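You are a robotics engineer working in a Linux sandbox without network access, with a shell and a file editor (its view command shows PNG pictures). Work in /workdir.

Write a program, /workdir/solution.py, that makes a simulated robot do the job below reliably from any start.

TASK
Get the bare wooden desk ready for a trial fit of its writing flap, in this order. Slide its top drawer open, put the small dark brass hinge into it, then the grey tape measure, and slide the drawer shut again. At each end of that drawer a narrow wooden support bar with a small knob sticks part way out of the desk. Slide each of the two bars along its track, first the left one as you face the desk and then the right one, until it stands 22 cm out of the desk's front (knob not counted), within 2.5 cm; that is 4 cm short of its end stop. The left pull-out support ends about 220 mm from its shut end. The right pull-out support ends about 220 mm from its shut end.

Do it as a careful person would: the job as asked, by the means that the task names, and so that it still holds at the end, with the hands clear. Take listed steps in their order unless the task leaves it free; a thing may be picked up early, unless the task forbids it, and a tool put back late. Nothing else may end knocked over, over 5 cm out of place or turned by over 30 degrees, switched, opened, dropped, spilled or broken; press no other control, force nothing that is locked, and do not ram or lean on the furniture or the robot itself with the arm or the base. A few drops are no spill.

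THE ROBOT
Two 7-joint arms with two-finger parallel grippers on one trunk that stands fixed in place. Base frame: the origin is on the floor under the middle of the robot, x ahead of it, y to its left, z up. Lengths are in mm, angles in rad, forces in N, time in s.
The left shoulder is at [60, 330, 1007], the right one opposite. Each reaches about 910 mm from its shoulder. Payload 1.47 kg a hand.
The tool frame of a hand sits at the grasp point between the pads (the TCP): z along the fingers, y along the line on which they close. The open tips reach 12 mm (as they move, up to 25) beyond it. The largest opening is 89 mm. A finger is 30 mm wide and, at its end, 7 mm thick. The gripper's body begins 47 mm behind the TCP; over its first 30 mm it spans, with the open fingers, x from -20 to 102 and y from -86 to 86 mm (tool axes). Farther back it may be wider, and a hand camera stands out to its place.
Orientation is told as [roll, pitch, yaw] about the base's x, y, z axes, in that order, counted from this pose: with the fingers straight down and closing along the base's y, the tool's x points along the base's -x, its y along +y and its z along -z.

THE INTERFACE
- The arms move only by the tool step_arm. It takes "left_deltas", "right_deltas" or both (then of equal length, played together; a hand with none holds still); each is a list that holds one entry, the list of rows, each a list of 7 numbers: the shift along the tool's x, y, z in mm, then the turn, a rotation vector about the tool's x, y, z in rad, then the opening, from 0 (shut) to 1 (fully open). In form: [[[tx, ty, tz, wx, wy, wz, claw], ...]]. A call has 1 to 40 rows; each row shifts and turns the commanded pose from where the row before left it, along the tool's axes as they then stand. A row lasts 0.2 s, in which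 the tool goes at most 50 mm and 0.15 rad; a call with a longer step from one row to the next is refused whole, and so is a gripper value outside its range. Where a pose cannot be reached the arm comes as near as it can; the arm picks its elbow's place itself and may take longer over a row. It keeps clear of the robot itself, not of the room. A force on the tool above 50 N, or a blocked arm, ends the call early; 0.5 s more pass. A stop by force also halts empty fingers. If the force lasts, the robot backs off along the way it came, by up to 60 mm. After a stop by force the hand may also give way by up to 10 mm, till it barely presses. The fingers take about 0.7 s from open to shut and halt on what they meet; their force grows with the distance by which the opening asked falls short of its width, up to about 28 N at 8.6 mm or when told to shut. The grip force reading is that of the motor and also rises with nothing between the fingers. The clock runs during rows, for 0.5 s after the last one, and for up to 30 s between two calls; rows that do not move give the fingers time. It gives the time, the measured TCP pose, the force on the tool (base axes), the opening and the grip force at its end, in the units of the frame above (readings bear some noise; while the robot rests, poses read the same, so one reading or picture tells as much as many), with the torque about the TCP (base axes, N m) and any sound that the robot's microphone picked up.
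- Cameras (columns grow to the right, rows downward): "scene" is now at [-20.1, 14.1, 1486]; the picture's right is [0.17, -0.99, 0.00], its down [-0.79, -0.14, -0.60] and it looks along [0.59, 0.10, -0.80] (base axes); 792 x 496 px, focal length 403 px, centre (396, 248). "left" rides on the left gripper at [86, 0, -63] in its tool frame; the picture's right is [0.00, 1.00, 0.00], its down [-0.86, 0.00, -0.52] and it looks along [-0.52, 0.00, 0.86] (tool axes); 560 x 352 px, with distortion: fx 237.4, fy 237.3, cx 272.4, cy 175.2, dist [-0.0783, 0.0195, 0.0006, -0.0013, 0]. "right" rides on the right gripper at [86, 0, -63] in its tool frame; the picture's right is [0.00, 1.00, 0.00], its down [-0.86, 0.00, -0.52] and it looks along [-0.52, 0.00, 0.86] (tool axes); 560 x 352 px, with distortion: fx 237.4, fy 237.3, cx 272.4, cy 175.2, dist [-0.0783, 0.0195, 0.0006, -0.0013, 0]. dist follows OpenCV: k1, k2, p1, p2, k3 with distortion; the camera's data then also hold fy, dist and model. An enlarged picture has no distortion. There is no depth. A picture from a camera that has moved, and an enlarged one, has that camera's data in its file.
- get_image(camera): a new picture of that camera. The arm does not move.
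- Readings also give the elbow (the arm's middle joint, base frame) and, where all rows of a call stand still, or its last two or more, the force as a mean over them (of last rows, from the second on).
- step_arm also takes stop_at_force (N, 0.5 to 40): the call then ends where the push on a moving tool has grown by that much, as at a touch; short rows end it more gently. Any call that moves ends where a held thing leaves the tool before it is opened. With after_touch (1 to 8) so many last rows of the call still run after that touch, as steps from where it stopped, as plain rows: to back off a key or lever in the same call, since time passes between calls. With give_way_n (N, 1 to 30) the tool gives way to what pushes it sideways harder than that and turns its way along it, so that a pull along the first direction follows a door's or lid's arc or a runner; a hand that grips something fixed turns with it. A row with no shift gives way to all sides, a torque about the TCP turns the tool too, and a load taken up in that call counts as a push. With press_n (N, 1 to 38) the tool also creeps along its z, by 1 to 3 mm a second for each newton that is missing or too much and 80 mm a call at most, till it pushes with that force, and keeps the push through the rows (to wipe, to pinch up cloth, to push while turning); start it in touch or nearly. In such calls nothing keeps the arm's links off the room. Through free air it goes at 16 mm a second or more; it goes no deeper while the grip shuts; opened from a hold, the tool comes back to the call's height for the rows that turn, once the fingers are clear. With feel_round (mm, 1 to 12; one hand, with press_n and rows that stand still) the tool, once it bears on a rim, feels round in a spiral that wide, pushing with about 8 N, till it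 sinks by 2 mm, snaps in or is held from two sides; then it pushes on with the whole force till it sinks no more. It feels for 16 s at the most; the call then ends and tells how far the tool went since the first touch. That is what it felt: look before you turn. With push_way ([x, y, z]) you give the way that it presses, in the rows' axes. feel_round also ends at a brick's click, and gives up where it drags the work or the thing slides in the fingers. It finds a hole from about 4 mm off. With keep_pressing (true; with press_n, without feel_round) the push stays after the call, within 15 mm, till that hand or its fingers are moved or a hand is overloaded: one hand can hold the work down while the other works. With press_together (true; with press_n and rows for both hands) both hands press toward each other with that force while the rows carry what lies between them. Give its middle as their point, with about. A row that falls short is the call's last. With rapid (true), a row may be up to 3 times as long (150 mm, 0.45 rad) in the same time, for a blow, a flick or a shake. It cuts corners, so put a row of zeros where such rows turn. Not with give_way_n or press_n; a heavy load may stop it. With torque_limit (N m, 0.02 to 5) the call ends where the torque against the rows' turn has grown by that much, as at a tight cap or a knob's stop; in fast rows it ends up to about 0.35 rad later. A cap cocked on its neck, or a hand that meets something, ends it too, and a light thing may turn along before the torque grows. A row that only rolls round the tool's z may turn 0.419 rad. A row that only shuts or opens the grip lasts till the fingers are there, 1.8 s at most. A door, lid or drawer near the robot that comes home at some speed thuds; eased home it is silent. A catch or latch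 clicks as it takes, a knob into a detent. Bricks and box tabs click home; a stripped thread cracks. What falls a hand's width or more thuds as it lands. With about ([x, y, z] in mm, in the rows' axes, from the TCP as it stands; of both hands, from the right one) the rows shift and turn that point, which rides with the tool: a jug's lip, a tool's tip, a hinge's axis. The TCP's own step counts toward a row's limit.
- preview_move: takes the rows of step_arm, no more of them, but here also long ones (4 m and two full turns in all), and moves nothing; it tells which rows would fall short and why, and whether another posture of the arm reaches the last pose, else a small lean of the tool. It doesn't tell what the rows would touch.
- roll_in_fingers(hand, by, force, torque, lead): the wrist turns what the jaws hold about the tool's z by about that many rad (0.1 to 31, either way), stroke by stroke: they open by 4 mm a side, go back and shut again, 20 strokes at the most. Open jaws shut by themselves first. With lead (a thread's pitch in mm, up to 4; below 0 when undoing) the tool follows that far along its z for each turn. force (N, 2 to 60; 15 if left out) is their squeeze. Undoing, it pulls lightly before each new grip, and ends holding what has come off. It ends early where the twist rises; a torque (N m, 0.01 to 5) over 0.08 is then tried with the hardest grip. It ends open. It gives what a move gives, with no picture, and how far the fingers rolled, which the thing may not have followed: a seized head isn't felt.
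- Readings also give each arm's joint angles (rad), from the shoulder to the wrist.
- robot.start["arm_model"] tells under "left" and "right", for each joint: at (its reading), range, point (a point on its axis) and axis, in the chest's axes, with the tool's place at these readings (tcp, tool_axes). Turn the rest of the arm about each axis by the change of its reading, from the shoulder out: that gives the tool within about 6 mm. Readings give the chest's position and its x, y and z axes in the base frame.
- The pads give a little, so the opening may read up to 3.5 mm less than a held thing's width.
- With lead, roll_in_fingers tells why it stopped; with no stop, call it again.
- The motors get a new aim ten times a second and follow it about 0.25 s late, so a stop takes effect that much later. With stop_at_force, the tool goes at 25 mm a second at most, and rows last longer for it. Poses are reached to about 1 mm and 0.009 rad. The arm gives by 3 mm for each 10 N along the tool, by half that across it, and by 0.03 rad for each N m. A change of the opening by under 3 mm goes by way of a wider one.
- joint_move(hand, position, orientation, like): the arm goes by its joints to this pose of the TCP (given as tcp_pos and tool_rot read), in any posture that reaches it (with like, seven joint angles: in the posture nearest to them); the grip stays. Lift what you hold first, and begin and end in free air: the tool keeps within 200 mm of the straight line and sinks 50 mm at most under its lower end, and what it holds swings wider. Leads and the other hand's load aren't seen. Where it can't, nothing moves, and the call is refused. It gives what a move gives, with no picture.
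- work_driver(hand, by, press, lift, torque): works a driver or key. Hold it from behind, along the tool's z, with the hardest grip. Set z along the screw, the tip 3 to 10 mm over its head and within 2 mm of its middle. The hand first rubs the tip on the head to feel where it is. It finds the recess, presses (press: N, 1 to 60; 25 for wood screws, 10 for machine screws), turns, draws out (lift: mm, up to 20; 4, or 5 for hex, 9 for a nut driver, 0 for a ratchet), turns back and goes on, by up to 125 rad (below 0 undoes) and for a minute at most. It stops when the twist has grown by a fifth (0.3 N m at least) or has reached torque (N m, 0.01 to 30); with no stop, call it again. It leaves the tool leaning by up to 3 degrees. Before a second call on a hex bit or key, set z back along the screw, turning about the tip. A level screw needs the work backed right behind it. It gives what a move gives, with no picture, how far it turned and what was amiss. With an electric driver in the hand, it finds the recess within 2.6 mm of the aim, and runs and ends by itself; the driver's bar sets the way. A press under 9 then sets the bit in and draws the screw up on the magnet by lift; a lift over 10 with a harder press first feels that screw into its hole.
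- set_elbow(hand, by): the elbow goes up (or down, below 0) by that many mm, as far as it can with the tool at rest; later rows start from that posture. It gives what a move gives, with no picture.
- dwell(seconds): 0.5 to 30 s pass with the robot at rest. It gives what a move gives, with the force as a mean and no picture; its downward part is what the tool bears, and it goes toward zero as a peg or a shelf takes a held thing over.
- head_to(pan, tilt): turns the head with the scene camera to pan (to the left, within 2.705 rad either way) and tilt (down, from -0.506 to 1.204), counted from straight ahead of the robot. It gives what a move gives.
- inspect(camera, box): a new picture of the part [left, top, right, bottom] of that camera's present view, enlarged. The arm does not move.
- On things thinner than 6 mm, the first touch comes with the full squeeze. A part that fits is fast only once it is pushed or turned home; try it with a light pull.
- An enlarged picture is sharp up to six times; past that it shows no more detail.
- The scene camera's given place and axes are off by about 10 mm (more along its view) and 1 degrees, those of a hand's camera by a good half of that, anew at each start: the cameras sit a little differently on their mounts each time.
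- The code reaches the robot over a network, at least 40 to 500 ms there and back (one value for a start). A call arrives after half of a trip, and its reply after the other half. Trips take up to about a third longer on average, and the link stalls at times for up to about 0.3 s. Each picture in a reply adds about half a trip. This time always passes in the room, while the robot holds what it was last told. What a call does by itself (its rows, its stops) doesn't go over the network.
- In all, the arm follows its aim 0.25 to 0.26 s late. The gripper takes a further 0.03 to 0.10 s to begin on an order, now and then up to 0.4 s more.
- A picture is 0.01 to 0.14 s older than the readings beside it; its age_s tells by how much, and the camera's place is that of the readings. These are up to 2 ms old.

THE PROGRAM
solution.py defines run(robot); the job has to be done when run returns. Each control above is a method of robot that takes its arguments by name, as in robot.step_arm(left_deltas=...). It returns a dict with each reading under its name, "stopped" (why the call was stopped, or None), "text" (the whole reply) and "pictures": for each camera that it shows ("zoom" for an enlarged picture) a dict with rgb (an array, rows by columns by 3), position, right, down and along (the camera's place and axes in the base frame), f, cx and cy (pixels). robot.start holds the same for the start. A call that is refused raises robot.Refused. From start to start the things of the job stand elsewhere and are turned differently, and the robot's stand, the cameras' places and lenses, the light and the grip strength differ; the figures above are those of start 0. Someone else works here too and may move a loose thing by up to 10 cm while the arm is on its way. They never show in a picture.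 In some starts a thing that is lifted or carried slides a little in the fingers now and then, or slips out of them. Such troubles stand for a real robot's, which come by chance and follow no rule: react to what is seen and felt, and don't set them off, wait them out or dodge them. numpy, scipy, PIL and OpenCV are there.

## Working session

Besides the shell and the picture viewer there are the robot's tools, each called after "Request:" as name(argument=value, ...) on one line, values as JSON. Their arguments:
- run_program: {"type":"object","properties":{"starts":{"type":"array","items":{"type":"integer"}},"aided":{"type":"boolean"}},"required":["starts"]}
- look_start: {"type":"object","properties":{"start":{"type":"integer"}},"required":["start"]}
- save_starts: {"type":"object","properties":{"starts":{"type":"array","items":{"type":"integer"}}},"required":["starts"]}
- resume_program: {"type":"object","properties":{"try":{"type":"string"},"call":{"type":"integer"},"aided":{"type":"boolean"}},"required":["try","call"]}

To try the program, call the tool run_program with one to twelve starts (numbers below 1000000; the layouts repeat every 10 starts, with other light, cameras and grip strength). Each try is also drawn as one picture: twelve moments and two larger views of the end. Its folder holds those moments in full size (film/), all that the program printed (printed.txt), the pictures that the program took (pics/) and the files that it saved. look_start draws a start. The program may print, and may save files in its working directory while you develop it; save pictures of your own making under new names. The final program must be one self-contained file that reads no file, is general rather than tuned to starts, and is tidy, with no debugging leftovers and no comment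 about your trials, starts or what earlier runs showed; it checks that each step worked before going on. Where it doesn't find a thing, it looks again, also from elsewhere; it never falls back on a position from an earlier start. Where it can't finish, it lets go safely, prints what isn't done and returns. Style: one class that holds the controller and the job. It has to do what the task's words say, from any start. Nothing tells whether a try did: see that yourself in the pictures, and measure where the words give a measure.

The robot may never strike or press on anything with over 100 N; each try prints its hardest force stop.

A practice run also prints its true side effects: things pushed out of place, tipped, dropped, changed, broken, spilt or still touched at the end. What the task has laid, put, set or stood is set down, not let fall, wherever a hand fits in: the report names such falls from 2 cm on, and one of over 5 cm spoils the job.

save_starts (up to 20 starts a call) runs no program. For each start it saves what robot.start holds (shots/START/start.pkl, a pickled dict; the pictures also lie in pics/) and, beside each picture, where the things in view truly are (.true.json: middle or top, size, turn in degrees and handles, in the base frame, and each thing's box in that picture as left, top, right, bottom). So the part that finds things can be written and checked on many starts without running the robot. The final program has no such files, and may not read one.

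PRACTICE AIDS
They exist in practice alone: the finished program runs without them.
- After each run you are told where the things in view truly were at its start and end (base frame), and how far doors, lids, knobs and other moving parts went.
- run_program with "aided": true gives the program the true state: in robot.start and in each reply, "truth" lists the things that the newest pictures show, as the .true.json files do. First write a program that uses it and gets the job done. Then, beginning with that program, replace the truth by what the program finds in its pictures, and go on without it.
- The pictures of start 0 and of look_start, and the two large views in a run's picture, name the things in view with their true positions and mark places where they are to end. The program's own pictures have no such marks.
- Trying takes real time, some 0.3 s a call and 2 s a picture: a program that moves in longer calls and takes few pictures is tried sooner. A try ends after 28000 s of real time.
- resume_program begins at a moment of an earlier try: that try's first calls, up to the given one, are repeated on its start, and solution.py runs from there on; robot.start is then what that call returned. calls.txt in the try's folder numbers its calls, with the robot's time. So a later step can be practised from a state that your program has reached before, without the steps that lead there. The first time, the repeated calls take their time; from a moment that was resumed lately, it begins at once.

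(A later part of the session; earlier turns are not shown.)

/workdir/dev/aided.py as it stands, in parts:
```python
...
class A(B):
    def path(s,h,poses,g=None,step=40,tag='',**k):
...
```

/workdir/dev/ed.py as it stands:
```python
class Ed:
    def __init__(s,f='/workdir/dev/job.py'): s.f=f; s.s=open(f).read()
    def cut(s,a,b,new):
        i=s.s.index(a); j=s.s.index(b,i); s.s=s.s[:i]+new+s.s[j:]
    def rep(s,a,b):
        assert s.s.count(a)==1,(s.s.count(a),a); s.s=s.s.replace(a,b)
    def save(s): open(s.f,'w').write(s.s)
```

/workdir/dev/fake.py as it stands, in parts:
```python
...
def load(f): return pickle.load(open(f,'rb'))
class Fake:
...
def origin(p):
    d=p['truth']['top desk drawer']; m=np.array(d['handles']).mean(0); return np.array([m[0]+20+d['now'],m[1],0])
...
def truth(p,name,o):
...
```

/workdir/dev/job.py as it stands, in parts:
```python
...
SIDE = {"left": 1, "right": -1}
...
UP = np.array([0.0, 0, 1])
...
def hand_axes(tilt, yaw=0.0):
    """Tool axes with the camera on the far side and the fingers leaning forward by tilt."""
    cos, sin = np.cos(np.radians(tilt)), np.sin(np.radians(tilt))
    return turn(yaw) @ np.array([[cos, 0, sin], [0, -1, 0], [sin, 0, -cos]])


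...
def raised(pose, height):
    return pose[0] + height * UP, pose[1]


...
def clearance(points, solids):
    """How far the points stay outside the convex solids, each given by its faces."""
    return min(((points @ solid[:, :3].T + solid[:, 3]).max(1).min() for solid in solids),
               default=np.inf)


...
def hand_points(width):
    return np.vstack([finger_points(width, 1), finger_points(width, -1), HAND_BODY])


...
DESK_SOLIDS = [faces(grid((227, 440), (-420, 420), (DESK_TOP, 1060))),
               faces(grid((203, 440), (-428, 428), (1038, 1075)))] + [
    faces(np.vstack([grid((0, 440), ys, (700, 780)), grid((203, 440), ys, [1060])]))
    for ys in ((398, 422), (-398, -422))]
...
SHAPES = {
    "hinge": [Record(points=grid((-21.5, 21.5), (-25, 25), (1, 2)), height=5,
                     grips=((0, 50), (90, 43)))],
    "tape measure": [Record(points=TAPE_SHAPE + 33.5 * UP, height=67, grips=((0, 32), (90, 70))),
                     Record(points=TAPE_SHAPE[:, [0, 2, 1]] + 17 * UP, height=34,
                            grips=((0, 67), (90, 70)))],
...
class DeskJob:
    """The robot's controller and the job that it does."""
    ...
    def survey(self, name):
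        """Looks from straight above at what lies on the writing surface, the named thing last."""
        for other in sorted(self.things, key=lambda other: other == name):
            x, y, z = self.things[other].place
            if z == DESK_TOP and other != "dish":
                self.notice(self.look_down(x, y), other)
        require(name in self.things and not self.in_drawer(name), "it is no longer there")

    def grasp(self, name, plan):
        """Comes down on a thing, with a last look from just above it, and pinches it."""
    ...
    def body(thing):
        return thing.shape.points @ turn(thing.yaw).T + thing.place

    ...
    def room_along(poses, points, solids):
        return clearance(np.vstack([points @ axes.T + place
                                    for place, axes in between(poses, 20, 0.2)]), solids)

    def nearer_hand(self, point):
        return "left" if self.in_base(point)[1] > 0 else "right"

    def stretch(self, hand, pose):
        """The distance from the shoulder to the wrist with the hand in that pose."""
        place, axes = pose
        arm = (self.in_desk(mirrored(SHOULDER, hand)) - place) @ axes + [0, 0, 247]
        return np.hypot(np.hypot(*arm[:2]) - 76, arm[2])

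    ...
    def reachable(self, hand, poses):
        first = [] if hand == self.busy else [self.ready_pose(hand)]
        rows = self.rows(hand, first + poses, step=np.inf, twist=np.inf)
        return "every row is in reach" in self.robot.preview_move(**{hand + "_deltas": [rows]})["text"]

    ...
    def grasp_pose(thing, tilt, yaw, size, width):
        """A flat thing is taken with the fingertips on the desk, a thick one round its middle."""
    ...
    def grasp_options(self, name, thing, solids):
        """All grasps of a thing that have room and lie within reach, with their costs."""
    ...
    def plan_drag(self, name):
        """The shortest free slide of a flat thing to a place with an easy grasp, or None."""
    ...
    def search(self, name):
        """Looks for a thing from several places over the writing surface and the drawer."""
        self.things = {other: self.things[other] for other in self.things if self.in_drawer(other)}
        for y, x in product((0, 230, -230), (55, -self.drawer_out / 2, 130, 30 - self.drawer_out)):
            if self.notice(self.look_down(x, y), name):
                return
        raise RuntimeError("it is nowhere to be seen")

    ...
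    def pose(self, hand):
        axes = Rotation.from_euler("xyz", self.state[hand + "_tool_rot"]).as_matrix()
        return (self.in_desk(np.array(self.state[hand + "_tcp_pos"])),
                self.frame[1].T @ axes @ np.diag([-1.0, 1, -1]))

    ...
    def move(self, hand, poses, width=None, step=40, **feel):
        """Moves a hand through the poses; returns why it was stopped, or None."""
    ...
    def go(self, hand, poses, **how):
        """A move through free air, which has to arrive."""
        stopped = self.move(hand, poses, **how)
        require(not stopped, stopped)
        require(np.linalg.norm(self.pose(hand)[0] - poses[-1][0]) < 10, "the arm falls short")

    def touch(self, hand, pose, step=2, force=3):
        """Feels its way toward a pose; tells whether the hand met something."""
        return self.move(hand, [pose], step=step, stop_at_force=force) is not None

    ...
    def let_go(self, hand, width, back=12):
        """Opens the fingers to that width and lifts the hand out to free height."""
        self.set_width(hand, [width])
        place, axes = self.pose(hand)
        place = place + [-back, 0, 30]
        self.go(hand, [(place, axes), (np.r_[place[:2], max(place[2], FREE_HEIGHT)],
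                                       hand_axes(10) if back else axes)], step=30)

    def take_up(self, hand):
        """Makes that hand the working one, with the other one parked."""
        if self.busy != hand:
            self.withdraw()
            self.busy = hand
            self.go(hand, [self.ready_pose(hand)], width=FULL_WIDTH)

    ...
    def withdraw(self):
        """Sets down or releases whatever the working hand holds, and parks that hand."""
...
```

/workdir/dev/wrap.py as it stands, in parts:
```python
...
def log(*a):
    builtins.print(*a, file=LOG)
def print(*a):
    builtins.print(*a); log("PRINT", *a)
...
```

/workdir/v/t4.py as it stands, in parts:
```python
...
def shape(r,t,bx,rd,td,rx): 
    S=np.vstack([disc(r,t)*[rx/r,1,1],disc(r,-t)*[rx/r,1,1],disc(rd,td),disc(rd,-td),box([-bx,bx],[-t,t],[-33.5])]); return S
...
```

```bash
cd /workdir; sed -n '/== put the hinge/,/== put the tape/p' runs/015_start37/log.txt | cut -c1-190 | grep -v "calibrate\|pic \|dish\|see tape" | sed -n '8,40p'; grep -h "heard" runs/015*/log.txt | cut -c1-200; cat v/mc_h.txt v/mc_t.txt
```

```text
 41 t84 take_up/withdraw/park r [-480.6 -501.6 1049.7] tilt 0 yaw 0 w88.9 F [-1.  -0.5  0.3]  
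 42 t88 survey/look_down/take_up l [-364.1  400.4 1048.1] tilt 0 yaw 0 w88.6 F [-0.7 -0.6 -0.1]  
 43 t91 stow/survey/look_down l [ 59.1  88.5 887.4] tilt 40 yaw 0 w88.6 F [-0.8 -0.5  0.4]  
    see hinge [ 90.3  89.4 760. ] yaw -0 h5 s0.58  true [ 89.4  90.4 762. ] 180 tilt 0
    reachable left True
    plan {'cost': 26.0, 'hand': 'left', 'tilt': 50, 'yaw': -0.3, 'size': 50, 'lift': 20}
 46 t95 stow/grasp l [ 84.5  88.3 886. ] tilt 50 yaw -1 w60.8 F [ 0.3 -0.2  0.1]  
 47 t100 stow/grasp/touch l [ 83.9  90.2 797.7] tilt 50 yaw -0 w60.8 F [ 0.   0.9 -0.1]  
    see hinge [ 90.1  89.6 760. ] yaw 0 h5 s0.64  true [ 89.4  90.4 762. ] 180 tilt 0
 49 t102 stow/grasp l [ 80.7  88.1 795.1] tilt 50 yaw 0 w60.8 F [-0.1 -0.4 -0.8]  
 50 t104 stow/grasp/touch l [ 82.   90.  784.8] tilt 50 yaw 0 w60.8 F [ 0.5 -0.8  0.3] stopped in row 8 (left hand): touch; the commanded pose now lies on th 
 51 t107 grasp/pinch/set_width l [ 81.   89.1 786.2] tilt 50 yaw 0 w49.5 F [-0.4 -0.3  3.1]  
 52 t109 stow/carry l [ 81.9  90.3 804. ] tilt 50 yaw 0 w49.5 F [0.7 0.6 0.3]  
 53 t112 stow/carry l [-70.2  91.2 692.3] tilt 35 yaw -0 w0.0 F [0.5 0.  0.4] stopped in row 12 (left hand): the held thing left the tool; the comma 
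PRINT Trying to put the hinge into the drawer: it has slipped out of the fingers.
 54 t114 withdraw/let_go/set_width l [-70.3  91.1 692.2] tilt 35 yaw -0 w11.9 F [ 0.   0.6 -0.2]  
 55 t116 withdraw/let_go l [-69.8  91.7 882.6] tilt 35 yaw -0 w11.9 F [ 0.6  0.1 -0.4]  
 56 t119 withdraw l [-359.8  399.4 1056.4] tilt 0 yaw 0 w88.4 F [-0.8  0.6 -0.5]  
 57 t121 withdraw/park l [-483.1  638.2 1049.6] tilt 0 yaw 0 w88.4 F [-0.4 -0.1  0.8]  
   frame [691.4 -69.2   0. ] yaw -0.13 out 239.5 {'top desk drawer': 236.6, 'left pull-out support': 100.0, 'right pull-out support': 100.0, 'second desk drawer': 0.0, 'third desk drawer': 0
== put the hinge into the drawer
 58 t124 search/look_down/take_up r [-360.8 -262.8 1048.7] tilt 0 yaw 0 w88.9 F [-0.2  0.   0.4]  
 59 t128 stow/search/look_down r [ 30.7  -1.4 887.3] tilt 40 yaw -0 w88.9 F [-0.3 -0.1 -0.6]  
    see hinge [-68.3  83.2 642. ] yaw -0 h5 s0.67  true [-69.6  85.2 645. ] -179 tilt 0
 61 t133 withdraw r [-357.6 -258.7 1049.1] tilt 0 yaw 0 w88.9 F [-0.2 -0.9 -0.4]  
 62 t135 withdraw/park r [-479.6 -503.3 1050.8] tilt 0 yaw 0 w88.9 F [ 0.5  0.5 -0.9]  
   frame [691.4 -69.2   0. ] yaw -0.13 out 239.5 {'top desk drawer': 236.6, 'left pull-out support': 100.0, 'right pull-out support': 100.0, 'second desk drawer': 0.0, 'third desk drawer': 0
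== put the tape measure into the drawer
 87 t177 slide_drawer/touch r [ -33.  -211.1  693. ] tilt 45 yaw 0 w32.5 F [-0.6  0.4  0.4] stopped in row 29 (right hand): touch; the commanded pose now lies on  ['heard: thud']
 90 t206 slide_drawer/touch l [-33.1 208.8 693.9] tilt 44 yaw 1 w32.4 F [0.  0.4 0. ] stopped in row 33 (left hand): touch; the commanded pose now lies on t ['heard: thud']
 87 t159 slide_drawer/touch r [ -32.6 -210.6  692.1] tilt 44 yaw -0 w32.7 F [-0.9 -3.   0.4] stopped in row 32 (right hand): touch; the commanded pose now lies on  ['heard: thud']
 84 t159 slide_drawer/touch l [ -32.4 -211.2  691.7] tilt 45 yaw 0 w32.2 F [-0.3 -1.8  1.7] stopped in row 30 (left hand): touch; the commanded pose now lies on t ['heard: thud']
Counter({'grasp': 231, 'drag': 60, 'none': 9}) max time 0.8936121463775635
Counter({(12, 50): 51, (20, 50): 26, (30, 50): 24, (20, 43): 22, (12, 43): 21, (40, 43): 19, (40, 50): 18, (30, 43): 16, (50, 50): 14, (50, 43): 8, (5, 50): 8, (5, 43): 4})
L4 156 32 yaw 119
L7 184 67 yaw 116
L7 156 34 yaw 163
L7 188 85 yaw 8
L9 186 61 yaw 120
L4 172 34 yaw 96
L6 172 67 yaw 167
L7 143 32 yaw 19
L9 131 19 yaw 45
Counter({'grasp': 296, 'none': 4}) max time 0.03387784957885742
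Counter({(12, 32): 60, (30, 32): 44, (20, 32): 41, (40, 32): 31, (50, 32): 29, (20, 70): 27, (40, 70): 20, (30, 70): 15, (50, 70): 15, (12, 70): 14})
L7 183 10 yaw 55
L6 176 -11 yaw 36
L7 188 -5 yaw 8
L9 186 -29 yaw 120
```

```bash
cd /workdir && python - <<'EOF'
import sys; sys.path.insert(0,'dev')
from fake import *
for d in sorted(glob.glob('runs/010*')):
    s=''
    for n in ('ov','t_a','t_d','h_b','h_d'):
        p=load(f'{d}/{n}.pkl'); o=origin(p); s+=f" {n} {truth(p,'hinge',o)[0][:2]} {truth(p,'tape measure',o)[0][:2]}"
    print(d,s)
EOF
for s in 30 31 32 33 34 35 36 37 38 39; do grep -h "plan\|slide_drawer/touch" runs/015_start$s/log.txt | cut -c1-130 | sed -n '2p;3p;5p'; done
```

```text
runs/010_start26  ov [92. 90.] [92.  0.] t_a [92. 90.] [92.  0.] t_d [92. 90.] [92.  0.] h_b [92. 90.] [92.  0.] h_d [92. 90.] [92.  0.]
runs/010_start27  ov [93. 90.] [92.  0.] t_a [93. 90.] [92.  0.] t_d [93. 90.] [92.  0.] h_b [93. 90.] [92.  0.] h_d [93. 90.] [92.  0.]
runs/010_start30  ov [93. 90.] [92.  0.] t_a [93. 90.] [92.  0.] t_d [93. 90.] [92.  0.] h_b [93. 90.] [92.  0.] h_d [93. 90.] [92.  0.]
runs/010_start31  ov [92. 90.] [92.  0.] t_a [92. 90.] [92.  0.] t_d [92. 90.] [92.  0.] h_b [92. 90.] [92.  0.] h_d [92. 90.] [92.  0.]
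runs/010_start32  ov [93. 90.] [92.  0.] t_a [93. 90.] [92.  0.] t_d [93. 90.] [92.  0.] h_b [93. 90.] [92.  0.] h_d [93. 90.] [92.  0.]
runs/010_start33  ov [93. 90.] [92.  0.] t_a [93. 90.] [92.  0.] t_d [93. 90.] [92.  0.] h_b [93. 90.] [92.  0.] h_d [93. 90.] [92.  0.]
runs/010_start34  ov [93. 90.] [92.  0.] t_a [93. 90.] [92.  0.] t_d [93. 90.] [92.  0.] h_b [93. 90.] [92.  0.] h_d [93. 90.] [92.  0.]
runs/010_start35  ov [93. 90.] [92.  0.] t_a [93. 90.] [92.  0.] t_d [93. 90.] [92.  0.] h_b [93. 90.] [92.  0.] h_d [93. 90.] [92.  0.]
runs/010_start36  ov [92. 90.] [92.  0.] t_a [92. 90.] [92.  0.] t_d [92. 90.] [92.  0.] h_b [92. 90.] [92.  0.] h_d [92. 90.] [92.  0.]
runs/010_start37  ov [93. 90.] [92.  0.] t_a [93. 90.] [92.  0.] t_d [93. 90.] [92.  0.] h_b [93. 90.] [92.  0.] h_d [93. 90.] [92.  0.]
runs/010_start38  ov [93. 90.] [92.  0.] t_a [93. 90.] [92.  0.] t_d [93. 90.] [92.  0.] h_b [93. 90.] [92.  0.] h_d [93. 90.] [92.  0.]
runs/010_start39  ov [92. 90.] [92.  0.] t_a [92. 90.] [92.  0.] t_d [92. 90.] [92.  0.] h_b [92. 90.] [92.  0.] h_d [92. 90.] [92.  0.]
    plan {'cost': 21.2, 'hand': 'left', 'tilt': 12, 'yaw': -1.3, 'size': 50, 'lift': 20}
    plan {'cost': 0.0, 'hand': 'left', 'tilt': 12, 'yaw': 0.1, 'size': 32, 'lift': 20}
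 84 t176 slide_drawer/touch l [ -33.2 -210.3  692.8] tilt 44 yaw 0 w32.2 F [-1.5  0.3  0.1] stopped in row 31 (left hand): touch; 
    plan {'cost': 24.7, 'hand': 'left', 'tilt': 20, 'yaw': -0.3, 'size': 50, 'lift': 20}
    plan {'cost': 9.2, 'hand': 'left', 'tilt': 30, 'yaw': -0.7, 'size': 32, 'lift': 20}
 87 t177 slide_drawer/touch r [ -33.  -211.1  693. ] tilt 45 yaw 0 w32.5 F [-0.6  0.4  0.4] stopped in row 29 (right hand): touch;
    plan {'cost': 22.6, 'hand': 'left', 'tilt': 50, 'yaw': -0.5, 'size': 50, 'lift': 20}
    plan {'cost': 9.1, 'hand': 'left', 'tilt': 30, 'yaw': 0.3, 'size': 32, 'lift': 20}
 87 t195 slide_drawer/touch r [ -31.7 -208.9  692.2] tilt 45 yaw 0 w32.5 F [-0.6 -1.   0.3] stopped in row 29 (right hand): touch;
    plan {'cost': 20.0, 'hand': 'left', 'tilt': 12, 'yaw': -1.4, 'size': 50, 'lift': 20}
    plan {'cost': 0.1, 'hand': 'right', 'tilt': 12, 'yaw': -0.3, 'size': 32, 'lift': 20}
 90 t206 slide_drawer/touch l [-33.1 208.8 693.9] tilt 44 yaw 1 w32.4 F [0.  0.4 0. ] stopped in row 33 (left hand): touch; the co
    plan {'cost': 23.5, 'hand': 'left', 'tilt': 50, 'yaw': -0.6, 'size': 50, 'lift': 20}
    plan {'cost': 9.0, 'hand': 'right', 'tilt': 30, 'yaw': -0.1, 'size': 32, 'lift': 20}
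 90 t193 slide_drawer/touch l [-33.  209.3 693.3] tilt 44 yaw -0 w32.8 F [-2.1  1.4 -0.7] stopped in row 30 (left hand): touch; th
    plan {'cost': 25.7, 'hand': 'left', 'tilt': 50, 'yaw': 0.0, 'size': 50, 'lift': 20}
    plan {'cost': 0.1, 'hand': 'left', 'tilt': 12, 'yaw': 0.3, 'size': 32, 'lift': 20}
 84 t157 slide_drawer/touch l [ -31.  -209.4  693. ] tilt 45 yaw -0 w32.2 F [-2.   0.7  1.7] stopped in row 31 (left hand): touch;
    plan {'cost': 23.6, 'hand': 'left', 'tilt': 50, 'yaw': -0.9, 'size': 50, 'lift': 20}
    plan {'cost': 9.0, 'hand': 'left', 'tilt': 30, 'yaw': 0.0, 'size': 32, 'lift': 20}
 84 t166 slide_drawer/touch l [ -32.8 -209.3  693.8] tilt 45 yaw 0 w32.6 F [ 0.5 -1.4  0.4] stopped in row 30 (left hand): touch; 
    plan {'cost': 26.0, 'hand': 'left', 'tilt': 50, 'yaw': -0.3, 'size': 50, 'lift': 20}
    plan {'cost': 9.0, 'hand': 'right', 'tilt': 30, 'yaw': -0.1, 'size': 32, 'lift': 20}
 92 t204 slide_drawer/touch l [-33.4 210.  693.3] tilt 45 yaw -0 w32.5 F [ 0.1 -1.5 -0.5] stopped in row 31 (left hand): touch; th
    plan {'cost': 21.6, 'hand': 'left', 'tilt': 12, 'yaw': -1.3, 'size': 50, 'lift': 20}
    plan {'cost': 3.9, 'hand': 'left', 'tilt': 12, 'yaw': -0.1, 'size': 32, 'lift': 20}
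 87 t159 slide_drawer/touch r [ -32.6 -210.6  692.1] tilt 44 yaw -0 w32.7 F [-0.9 -3.   0.4] stopped in row 32 (right hand): touch
    plan {'cost': 24.6, 'hand': 'left', 'tilt': 50, 'yaw': -0.1, 'size': 50, 'lift': 20}
    plan {'cost': 9.0, 'hand': 'left', 'tilt': 30, 'yaw': -0.1, 'size': 32, 'lift': 20}
 84 t159 slide_drawer/touch l [ -32.4 -211.2  691.7] tilt 45 yaw 0 w32.2 F [-0.3 -1.8  1.7] stopped in row 30 (left hand): touch; 
```

```bash
cd /workdir && python - <<'EOF'
import sys; sys.path.insert(0,'dev')
from ed import Ed
e=Ed()
e.rep("(5, 12, 20, 30, 40, 50)","(5, 12, 20, 30, 40, 50, 60)")
e.rep("product((15, 30, 45), range(-90, 91, 30), SIDE)","product((15, 30, 45, 60), range(-90, 91, 15), SIDE)")
e.rep("step=1, force=12)","step=0.5, force=12)")
e.save()
EOF
python v/mc.py h 1 300 > v/mc_h.txt 2>&1 & python v/mc.py t 1 300 > v/mc_t.txt 2>&1; wait; cat v/mc_h.txt v/mc_t.txt
```

```text
Counter({'grasp': 233, 'drag': 64, 'none': 3}) max time 1.1726694107055664
Counter({(12, 50): 51, (20, 50): 26, (30, 50): 24, (20, 43): 22, (12, 43): 21, (40, 43): 19, (40, 50): 18, (30, 43): 16, (50, 50): 8, (5, 50): 8, (60, 50): 7, (60, 43): 5, (5, 43): 4, (50, 43): 4})
L4 156 32 yaw 119
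L4 172 34 yaw 96
L9 131 19 yaw 45
Counter({'grasp': 296, 'none': 4}) max time 0.0694425106048584
Counter({(12, 32): 60, (30, 32): 44, (20, 32): 41, (40, 32): 31, (20, 70): 27, (40, 70): 20, (50, 32): 18, (30, 70): 15, (12, 70): 14, (60, 32): 13, (60, 70): 8, (50, 70): 5})
L7 183 10 yaw 55
L6 176 -11 yaw 36
L7 188 -5 yaw 8
L9 186 -29 yaw 120
```

```bash
cd /workdir && cat > v/mc2.py <<'EOF'
import sys; sys.path.insert(0,'/workdir/dev')
from fake import *
LAY=[(618,212),(690,150),(668,64),(568,-8),(668,-84),(668,299),(718,222),(668,-69),(633,100),(718,298)]
def th(n,x,y,yaw,k=0): return Record(place=np.array([x,y,760.]),yaw=yaw,shape=SHAPES[n][k],score=1)
st=load('runs/013_start20/p07.pkl')
for l,x,y,yaw in [(7,183,10,55),(6,176,-11,36),(7,188,-5,8),(9,186,-29,120)]:
    J=DeskJob(Fake(st)); J.frame=(np.array([LAY[l][0]+22.,LAY[l][1],0]),np.eye(3)); t=th('tape measure',x,y,yaw)
    print(l,x,y,yaw)
    for (off,size),flip,tilt in product(t.shape.grips,(0,180),(30,40,50,60,70)):
        ya=(yaw+off+flip+180)%360-180
        if abs(ya)>90: continue
        w=min(89,size+30); pose=J.grasp_pose(t,tilt,ya,size,w); hover=raised(pose,885-pose[0][2])
        print('   ',size,ya,tilt,'room %.0f'%J.room_along([hover,pose],hand_points(w),DESK_SOLIDS),[round(max(J.stretch(h,p) for p in (pose,hover))) for h in SIDE])
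EOF
python v/mc2.py
```

```text
7 183 10 55
    32 55 30 room -9 [818, 691]
    32 55 40 room -4 [816, 667]
    32 55 50 room 0 [816, 651]
    32 55 60 room 2 [820, 641]
    32 55 70 room 3 [826, 637]
    70 -35 30 room -11 [712, 718]
    70 -35 40 room 2 [685, 700]
    70 -35 50 room 3 [668, 688]
    70 -35 60 room 5 [660, 682]
    70 -35 70 room 6 [662, 681]
6 176 -11 36
    32 36 30 room -4 [709, 822]
    32 36 40 room 12 [687, 794]
    32 36 50 room 13 [673, 776]
    32 36 60 room 13 [664, 769]
    32 36 70 room 14 [661, 772]
    70 -54 30 room -9 [713, 941]
    70 -54 40 room -4 [691, 942]
    70 -54 50 room 1 [677, 944]
    70 -54 60 room 2 [669, 950]
    70 -54 70 room 4 [666, 957]
7 188 -5 8
    32 8 30 room -18 [743, 668]
    32 8 40 room 2 [718, 641]
    32 8 50 room 14 [702, 624]
    32 8 60 room 15 [691, 617]
    32 8 70 room 16 [687, 619]
    70 -82 30 room -44 [777, 818]
    70 -82 40 room -42 [760, 828]
    70 -82 50 room -41 [749, 838]
    70 -82 60 room -40 [743, 850]
    70 -82 70 room -39 [742, 863]
9 186 -29 120
    32 -60 30 room -16 [734, 1000]
    32 -60 40 room -12 [717, 1006]
    32 -60 50 room -8 [706, 1013]
    32 -60 60 room -4 [701, 1022]
    32 -60 70 room -2 [700, 1032]
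    70 30 30 room -15 [699, 862]
    70 30 40 room 2 [674, 834]
    70 30 50 room 4 [658, 817]
    70 30 60 room 5 [648, 809]
    70 30 70 room 7 [643, 811]
```

```bash
cd /workdir && python - <<'EOF'
import sys; sys.path.insert(0,'dev')
from ed import Ed
e=Ed()
e.rep('''            for plan.lift in (20, 50, 85):''','''            least = min(5, self.room_along([plan.pose], points, solids) - 1)
            for plan.lift in (20, 50, 85):''')
e.rep("points, solids) > 5:","points, solids) > least:")
e.save()
EOF
cat > dev/shuffle.py <<'EOF'


class Shuffle(Dev):
    """Practice scaffold: the robot itself first lays each thing out in an odd pose."""
    shuffled = ()
    def stow(self, name):
        if name not in self.shuffled:
            self.shuffled += (name,)
            self.shuffle(name)
            log("-- shuffled"); self.withdraw(); self.tried.clear()
        super().stow(name)
    def shuffle(self, name):
        rng = np.random.default_rng(SEED + len(name) + int(abs(self.frame[0][1]) * 100))
        self.search(name); self.survey(name)
        thing, solids = self.things[name], self.solids(name)
        here = sorted(self.grasp_options(name, thing, solids), key=lambda p: p.cost)
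        if name != "hinge" and rng.random() < TOPPLE:
            hand = self.nearer_hand(thing.place); axes = hand_axes(35); s = rng.choice([-1, 1])
            p = thing.place + [-8, -s * 45, 82]
            self.take_up(hand); self.go(hand, [(np.r_[p[:2], 890], axes)], width=0); self.go(hand, [(p, axes)])
            self.move(hand, [(p + [0, s * 62, -4], axes)], step=6); self.let_go(hand, 0, back=0); log("-- toppled"); return
        want_drag = name == "hinge" and rng.random() < DRAG
        for _ in range(600):
            r, a = rng.uniform(30, 100), rng.uniform(0, 6.28)
            goal = Record(**{**vars(thing), "place": thing.place + [r * np.cos(a), r * np.sin(a), 0], "yaw": rng.uniform(0, 180)})
            b = self.body(goal)
            if b[:, 0].min() < 3 or b[:, 1].min() < -45 or clearance(np.vstack([b, goal.place + 2 * UP]), solids) < 4: continue
            put, drag = goal, None
            if name == "hinge":
                easy = any(True for _ in self.grasp_options(name, goal, solids))
                if easy == want_drag: continue
                if not easy:
                    self.things[name] = goal; drag = self.plan_drag(name); self.things[name] = thing
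                    if not drag: continue
                    put = Record(**{**vars(goal), "place": goal.place + drag.shift})
            pairs = [(p, q) for q in self.grasp_options(name, put, solids) for p in here if p.kind == q.kind and q.tilt < 55]
            pairs = [(p, q) for p, q in sorted(pairs, key=lambda pq: pq[0].cost + pq[1].cost)[:2] if self.reachable(p.hand, [p.hover, p.pose, p.hover, q.hover, q.pose])]
            if pairs: break
        else:
            log("-- no shuffle"); return
        p, q = pairs[0]; log("-- goal", goal.place, "%.0f" % goal.yaw, "drag" if drag else "")
        self.grasp(name, p); hand = p.hand
        self.go(hand, [p.hover, q.hover, raised(q.pose, 15)], step=25); self.touch(hand, raised(q.pose, -8), force=4)
        self.carrying = False; self.let_go(hand, q.width, back=0)
        if drag:
            hand = drag.hand; self.take_up(hand); pose = (drag.pose[0] + drag.shift, drag.pose[1])
            self.go(hand, [(drag.hover[0] + drag.shift, pose[1]), raised(pose, 10)], width=0); self.touch(hand, raised(pose, -6))
            place, axes = self.pose(hand)
            self.move(hand, [(place - drag.shift, axes)], step=6, press_n=6, push_way=(axes.T @ -UP).tolist()); self.let_go(hand, 0, back=0)

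def run(robot):
    Shuffle(robot).run()
EOF
(cat dev/job.py dev/wrap.py dev/shuffle.py; echo "SEED,DRAG,TOPPLE=1,.5,.35") > solution.py; python -c "import solution"; rm -f log.txt
```

```text
(no output)
```

Request:
run_program(starts=[40,41,42,43,44,45,46,47], aided=true)

```text
start 40: the program ran to its end; ended at 311 s after 160 calls; force stops 0; side effects: none; picture: runs/016_start40/film.png
truly, at the start (base frame, mm): top desk drawer middle [811.0, 212.0, 670.0], slid to 0.0 (shut 0.0, open 300.0); brass hinge middle [721.0, 302.0, 762.0], turned 180.0 degrees; tape measure middle [730.0, 212.0, 793.0], turned 180.0 degrees; left pull-out support middle [749.0, 600.0, 686.0], slid to 100.0 (shut 0.0, open 260.0); right pull-out support middle [749.0, -176.0, 686.0], slid to 100.0 (shut 0.0, open 260.0); steel parts dish middle [745.0, 462.0, 781.0], turned 180.0 degrees; dusty shelf board middle [745.0, 12.0, 764.0], turned -89.0 degrees
truly, at the end (base frame, mm): top desk drawer middle [811.0, 212.0, 670.0], slid to 0.0 (shut 0.0, open 300.0); left pull-out support middle [632.0, 600.0, 686.0], slid to 217.1 (shut 0.0, open 260.0); right pull-out support middle [631.0, -176.0, 686.0], slid to 217.8 (shut 0.0, open 260.0)
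truly, parts that move: top desk drawer slides from 0 (shut) to 300 (open) mm: 0 at the start, 0 to 236.1 on the way, 0 at the end; left pull-out support slides from 0 (shut) to 260 (open) mm: 100 at the start, 100 to 217.1 on the way, 217.1 at the end; right pull-out support slides from 0 (shut) to 260 (open) mm: 100 at the start, 100 to 217.8 on the way, 217.8 at the end; second desk drawer slides from 0 (shut) to 300 (open) mm: 0 at the start, 0 to 0 on the way, 0 at the end; third desk drawer slides from 0 (shut) to 300 (open) mm: 0 at the start, 0 to 0 on the way, 0 at the end
The left bar stands 220 mm out.
The right bar stands 220 mm out.
The job is done.

start 41: the program ran to its end; ended at 342 s after 155 calls; force stops 0; side effects: none; picture: runs/016_start41/film.png
truly, at the start (base frame, mm): top desk drawer middle [883.0, 150.0, 670.0], slid to 0.0 (shut 0.0, open 300.0); brass hinge middle [792.0, 240.0, 762.0], turned 180.0 degrees; tape measure middle [802.0, 150.0, 793.0], turned -180.0 degrees; left pull-out support middle [821.0, 538.0, 686.0], slid to 100.0 (shut 0.0, open 260.0); right pull-out support middle [821.0, -238.0, 686.0], slid to 100.0 (shut 0.0, open 260.0)
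truly, at the end (base frame, mm): top desk drawer middle [883.0, 150.0, 670.0], slid to 0.0 (shut 0.0, open 300.0); left pull-out support middle [703.0, 538.0, 686.0], slid to 217.6 (shut 0.0, open 260.0); right pull-out support middle [702.0, -238.0, 686.0], slid to 218.4 (shut 0.0, open 260.0)
truly, parts that move: top desk drawer slides from 0 (shut) to 300 (open) mm: 0 at the start, 0 to 237.8 on the way, 0 at the end; left pull-out support slides from 0 (shut) to 260 (open) mm: 100 at the start, 100 to 217.6 on the way, 217.6 at the end; right pull-out support slides from 0 (shut) to 260 (open) mm: 100 at the start, 100 to 218.4 on the way, 218.4 at the end; second desk drawer slides from 0 (shut) to 300 (open) mm: 0 at the start, 0 to 0 on the way, 0 at the end; third desk drawer slides from 0 (shut) to 300 (open) mm: 0 at the start, 0 to 0 on the way, 0 at the end
Trying to put the hinge into the drawer: it is no longer there.
The left bar stands 220 mm out.
The right bar stands 220 mm out.
The job is done.

start 42: the program ran to its end; ended at 337 s after 170 calls; force stops 0; side effects: none; picture: runs/016_start42/film.png
truly, at the start (base frame, mm): top desk drawer middle [861.0, 64.0, 670.0], slid to 0.0 (shut 0.0, open 300.0); brass hinge middle [771.0, 154.0, 762.0], turned 180.0 degrees; tape measure middle [780.0, 64.0, 793.0], turned 180.0 degrees; left pull-out support middle [799.0, 452.0, 686.0], slid to 100.0 (shut 0.0, open 260.0); right pull-out support middle [799.0, -324.0, 686.0], slid to 100.0 (shut 0.0, open 260.0); steel parts dish middle [795.0, 314.0, 781.0], turned 180.0 degrees
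truly, at the end (base frame, mm): top desk drawer middle [861.0, 64.0, 670.0], slid to 0.0 (shut 0.0, open 300.0); left pull-out support middle [680.0, 452.0, 686.0], slid to 218.6 (shut 0.0, open 260.0); right pull-out support middle [679.0, -324.0, 686.0], slid to 219.4 (shut 0.0, open 260.0)
truly, parts that move: top desk drawer slides from 0 (shut) to 300 (open) mm: 0 at the start, 0 to 237 on the way, 0 at the end; left pull-out support slides from 0 (shut) to 260 (open) mm: 100 at the start, 100 to 218.6 on the way, 218.6 at the end; right pull-out support slides from 0 (shut) to 260 (open) mm: 100 at the start, 100 to 219.4 on the way, 219.4 at the end; second desk drawer slides from 0 (shut) to 300 (open) mm: 0 at the start, 0 to 0 on the way, 0 at the end; third desk drawer slides from 0 (shut) to 300 (open) mm: 0 at the start, 0 to 0 on the way, 0 at the end
The left bar stands 221 mm out.
The right bar stands 220 mm out.
The job is done.

start 43: the program ran to its end; ended at 321 s after 162 calls; force stops 0; side effects: none; picture: runs/016_start43/film.png
truly, at the start (base frame, mm): top desk drawer middle [761.0, -8.0, 670.0], slid to 0.0 (shut 0.0, open 300.0); brass hinge middle [671.0, 82.0, 762.0], turned 180.0 degrees; tape measure middle [680.0, -8.0, 793.0], turned 180.0 degrees; left pull-out support middle [699.0, 380.0, 686.0], slid to 100.0 (shut 0.0, open 260.0); right pull-out support middle [699.0, -396.0, 686.0], slid to 100.0 (shut 0.0, open 260.0); dusty shelf board middle [695.0, -208.0, 764.0], turned -89.0 degrees; steel parts dish middle [695.0, 242.0, 781.0], turned 180.0 degrees; yellow buffing cloth middle [916.0, -355.0, 1061.0]; small wooden knob middle [868.0, -59.0, 770.0], turned 180.0 degrees
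truly, at the end (base frame, mm): top desk drawer middle [761.0, -8.0, 670.0], slid to 0.0 (shut 0.0, open 300.0); left pull-out support middle [580.0, 380.0, 686.0], slid to 219.5 (shut 0.0, open 260.0); right pull-out support middle [581.0, -396.0, 686.0], slid to 217.8 (shut 0.0, open 260.0)
truly, parts that move: top desk drawer slides from 0 (shut) to 300 (open) mm: 0 at the start, 0 to 206.6 on the way, 0 at the end; left pull-out support slides from 0 (shut) to 260 (open) mm: 100 at the start, 100 to 219.5 on the way, 219.5 at the end; right pull-out support slides from 0 (shut) to 260 (open) mm: 100 at the start, 100 to 217.8 on the way, 217.8 at the end; second desk drawer slides from 0 (shut) to 300 (open) mm: 0 at the start, 0 to 0 on the way, 0 at the end; third desk drawer slides from 0 (shut) to 300 (open) mm: 0 at the start, 0 to 0 on the way, 0 at the end
The left bar stands 219 mm out.
The right bar stands 222 mm out.
The job is done.

start 44: the program ran to its end; ended at 456 s after 207 calls; force stops 0; side effects: none; picture: runs/016_start44/film.png
truly, at the start (base frame, mm): top desk drawer middle [861.0, -84.0, 670.0], slid to 0.0 (shut 0.0, open 300.0); brass hinge middle [771.0, 6.0, 762.0], turned 180.0 degrees; tape measure middle [780.0, -84.0, 793.0], turned 180.0 degrees; left pull-out support middle [799.0, 304.0, 686.0], slid to 100.0 (shut 0.0, open 260.0); right pull-out support middle [799.0, -472.0, 686.0], slid to 100.0 (shut 0.0, open 260.0); steel parts dish middle [795.0, 166.0, 781.0], turned 180.0 degrees
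truly, at the end (base frame, mm): top desk drawer middle [861.0, -84.0, 670.0], slid to 0.0 (shut 0.0, open 300.0); left pull-out support middle [681.0, 304.0, 686.0], slid to 218.3 (shut 0.0, open 260.0); right pull-out support middle [677.0, -472.0, 686.0], slid to 221.9 (shut 0.0, open 260.0)
truly, parts that move: top desk drawer slides from 0 (shut) to 300 (open) mm: 0 at the start, 0 to 238.8 on the way, 0 at the end; left pull-out support slides from 0 (shut) to 260 (open) mm: 100 at the start, 100 to 218.3 on the way, 218.3 at the end; right pull-out support slides from 0 (shut) to 260 (open) mm: 100 at the start, 100 to 221.9 on the way, 221.9 at the end; second desk drawer slides from 0 (shut) to 300 (open) mm: 0 at the start, 0 to 0 on the way, 0 at the end; third desk drawer slides from 0 (shut) to 300 (open) mm: 0 at the start, 0 to 0 on the way, 0 at the end
Trying to put the hinge into the drawer: there is no room to grasp it yet.
The left bar stands 219 mm out.
The right bar stands 221 mm out.
The job is done.

start 45: the program ran to its end; ended at 315 s after 163 calls; force stops 0; side effects: none; picture: runs/016_start45/film.png
truly, at the start (base frame, mm): top desk drawer middle [861.0, 299.0, 670.0], slid to 0.0 (shut 0.0, open 300.0); brass hinge middle [771.0, 389.0, 762.0], turned 180.0 degrees; tape measure middle [780.0, 299.0, 793.0], turned 180.0 degrees; left pull-out support middle [799.0, 687.0, 686.0], slid to 100.0 (shut 0.0, open 260.0); right pull-out support middle [799.0, -89.0, 686.0], slid to 100.0 (shut 0.0, open 260.0); steel parts dish middle [795.0, 549.0, 781.0], turned 180.0 degrees
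truly, at the end (base frame, mm): top desk drawer middle [861.0, 299.0, 670.0], slid to 0.0 (shut 0.0, open 300.0); left pull-out support middle [681.0, 687.0, 686.0], slid to 218.1 (shut 0.0, open 260.0); right pull-out support middle [679.0, -89.0, 686.0], slid to 219.4 (shut 0.0, open 260.0)
truly, parts that move: top desk drawer slides from 0 (shut) to 300 (open) mm: 0 at the start, 0 to 237.4 on the way, 0 at the end; left pull-out support slides from 0 (shut) to 260 (open) mm: 100 at the start, 100 to 218.1 on the way, 218.1 at the end; right pull-out support slides from 0 (shut) to 260 (open) mm: 100 at the start, 100 to 219.4 on the way, 219.4 at the end; second desk drawer slides from 0 (shut) to 300 (open) mm: 0 at the start, 0 to 0 on the way, 0 at the end; third desk drawer slides from 0 (shut) to 300 (open) mm: 0 at the start, 0 to 0 on the way, 0 at the end
The left bar stands 220 mm out.
The right bar stands 221 mm out.
The job is done.

start 46: the program ran to its end; ended at 330 s after 182 calls; force stops 0; side effects: none; picture: runs/016_start46/film.png
truly, at the start (base frame, mm): top desk drawer middle [911.0, 222.0, 670.0], slid to 0.0 (shut 0.0, open 300.0); brass hinge middle [821.0, 312.0, 762.0], turned 180.0 degrees; tape measure middle [830.0, 222.0, 793.0], turned 180.0 degrees; left pull-out support middle [849.0, 610.0, 686.0], slid to 100.0 (shut 0.0, open 260.0); right pull-out support middle [849.0, -166.0, 686.0], slid to 100.0 (shut 0.0, open 260.0)
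truly, at the end (base frame, mm): top desk drawer middle [911.0, 222.0, 670.0], slid to 0.0 (shut 0.0, open 300.0); left pull-out support middle [731.0, 610.0, 686.0], slid to 218.0 (shut 0.0, open 260.0); right pull-out support middle [727.0, -166.0, 686.0], slid to 221.6 (shut 0.0, open 260.0)
truly, parts that move: top desk drawer slides from 0 (shut) to 300 (open) mm: 0 at the start, 0 to 237.4 on the way, 0 at the end; left pull-out support slides from 0 (shut) to 260 (open) mm: 100 at the start, 100 to 218 on the way, 218 at the end; right pull-out support slides from 0 (shut) to 260 (open) mm: 100 at the start, 100 to 221.6 on the way, 221.6 at the end; second desk drawer slides from 0 (shut) to 300 (open) mm: 0 at the start, 0 to 0 on the way, 0 at the end; third desk drawer slides from 0 (shut) to 300 (open) mm: 0 at the start, 0 to 0 on the way, 0 at the end
Trying to put the hinge into the drawer: it is no longer there.
The left bar stands 220 mm out.
The right bar stands 222 mm out.
The job is done.

start 47: the program ran to its end; ended at 432 s after 193 calls; force stops 0; side effects: none; picture: runs/016_start47/film.png
truly, at the start (base frame, mm): top desk drawer middle [861.0, -69.0, 670.0], slid to 0.0 (shut 0.0, open 300.0); brass hinge middle [771.0, 21.0, 762.0], turned 180.0 degrees; tape measure middle [780.0, -69.0, 793.0], turned 180.0 degrees; left pull-out support middle [799.0, 319.0, 686.0], slid to 100.0 (shut 0.0, open 260.0); right pull-out support middle [799.0, -457.0, 686.0], slid to 100.0 (shut 0.0, open 260.0); steel parts dish middle [795.0, 181.0, 781.0], turned 180.0 degrees; dusty shelf board middle [795.0, -269.0, 764.0], turned -89.0 degrees
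truly, at the end (base frame, mm): top desk drawer middle [861.0, -69.0, 670.0], slid to 0.0 (shut 0.0, open 300.0); left pull-out support middle [681.0, 319.0, 686.0], slid to 217.9 (shut 0.0, open 260.0); right pull-out support middle [679.0, -457.0, 686.0], slid to 219.7 (shut 0.0, open 260.0)
truly, parts that move: top desk drawer slides from 0 (shut) to 300 (open) mm: 0 at the start, 0 to 236.8 on the way, 0 at the end; left pull-out support slides from 0 (shut) to 260 (open) mm: 100 at the start, 100 to 217.9 on the way, 217.9 at the end; right pull-out support slides from 0 (shut) to 260 (open) mm: 100 at the start, 100 to 219.7 on the way, 219.7 at the end; second desk drawer slides from 0 (shut) to 300 (open) mm: 0 at the start, 0 to 0 on the way, 0 at the end; third desk drawer slides from 0 (shut) to 300 (open) mm: 0 at the start, 0 to 0 on the way, 0 at the end
The left bar stands 221 mm out.
The right bar stands 221 mm out.
The job is done.
```

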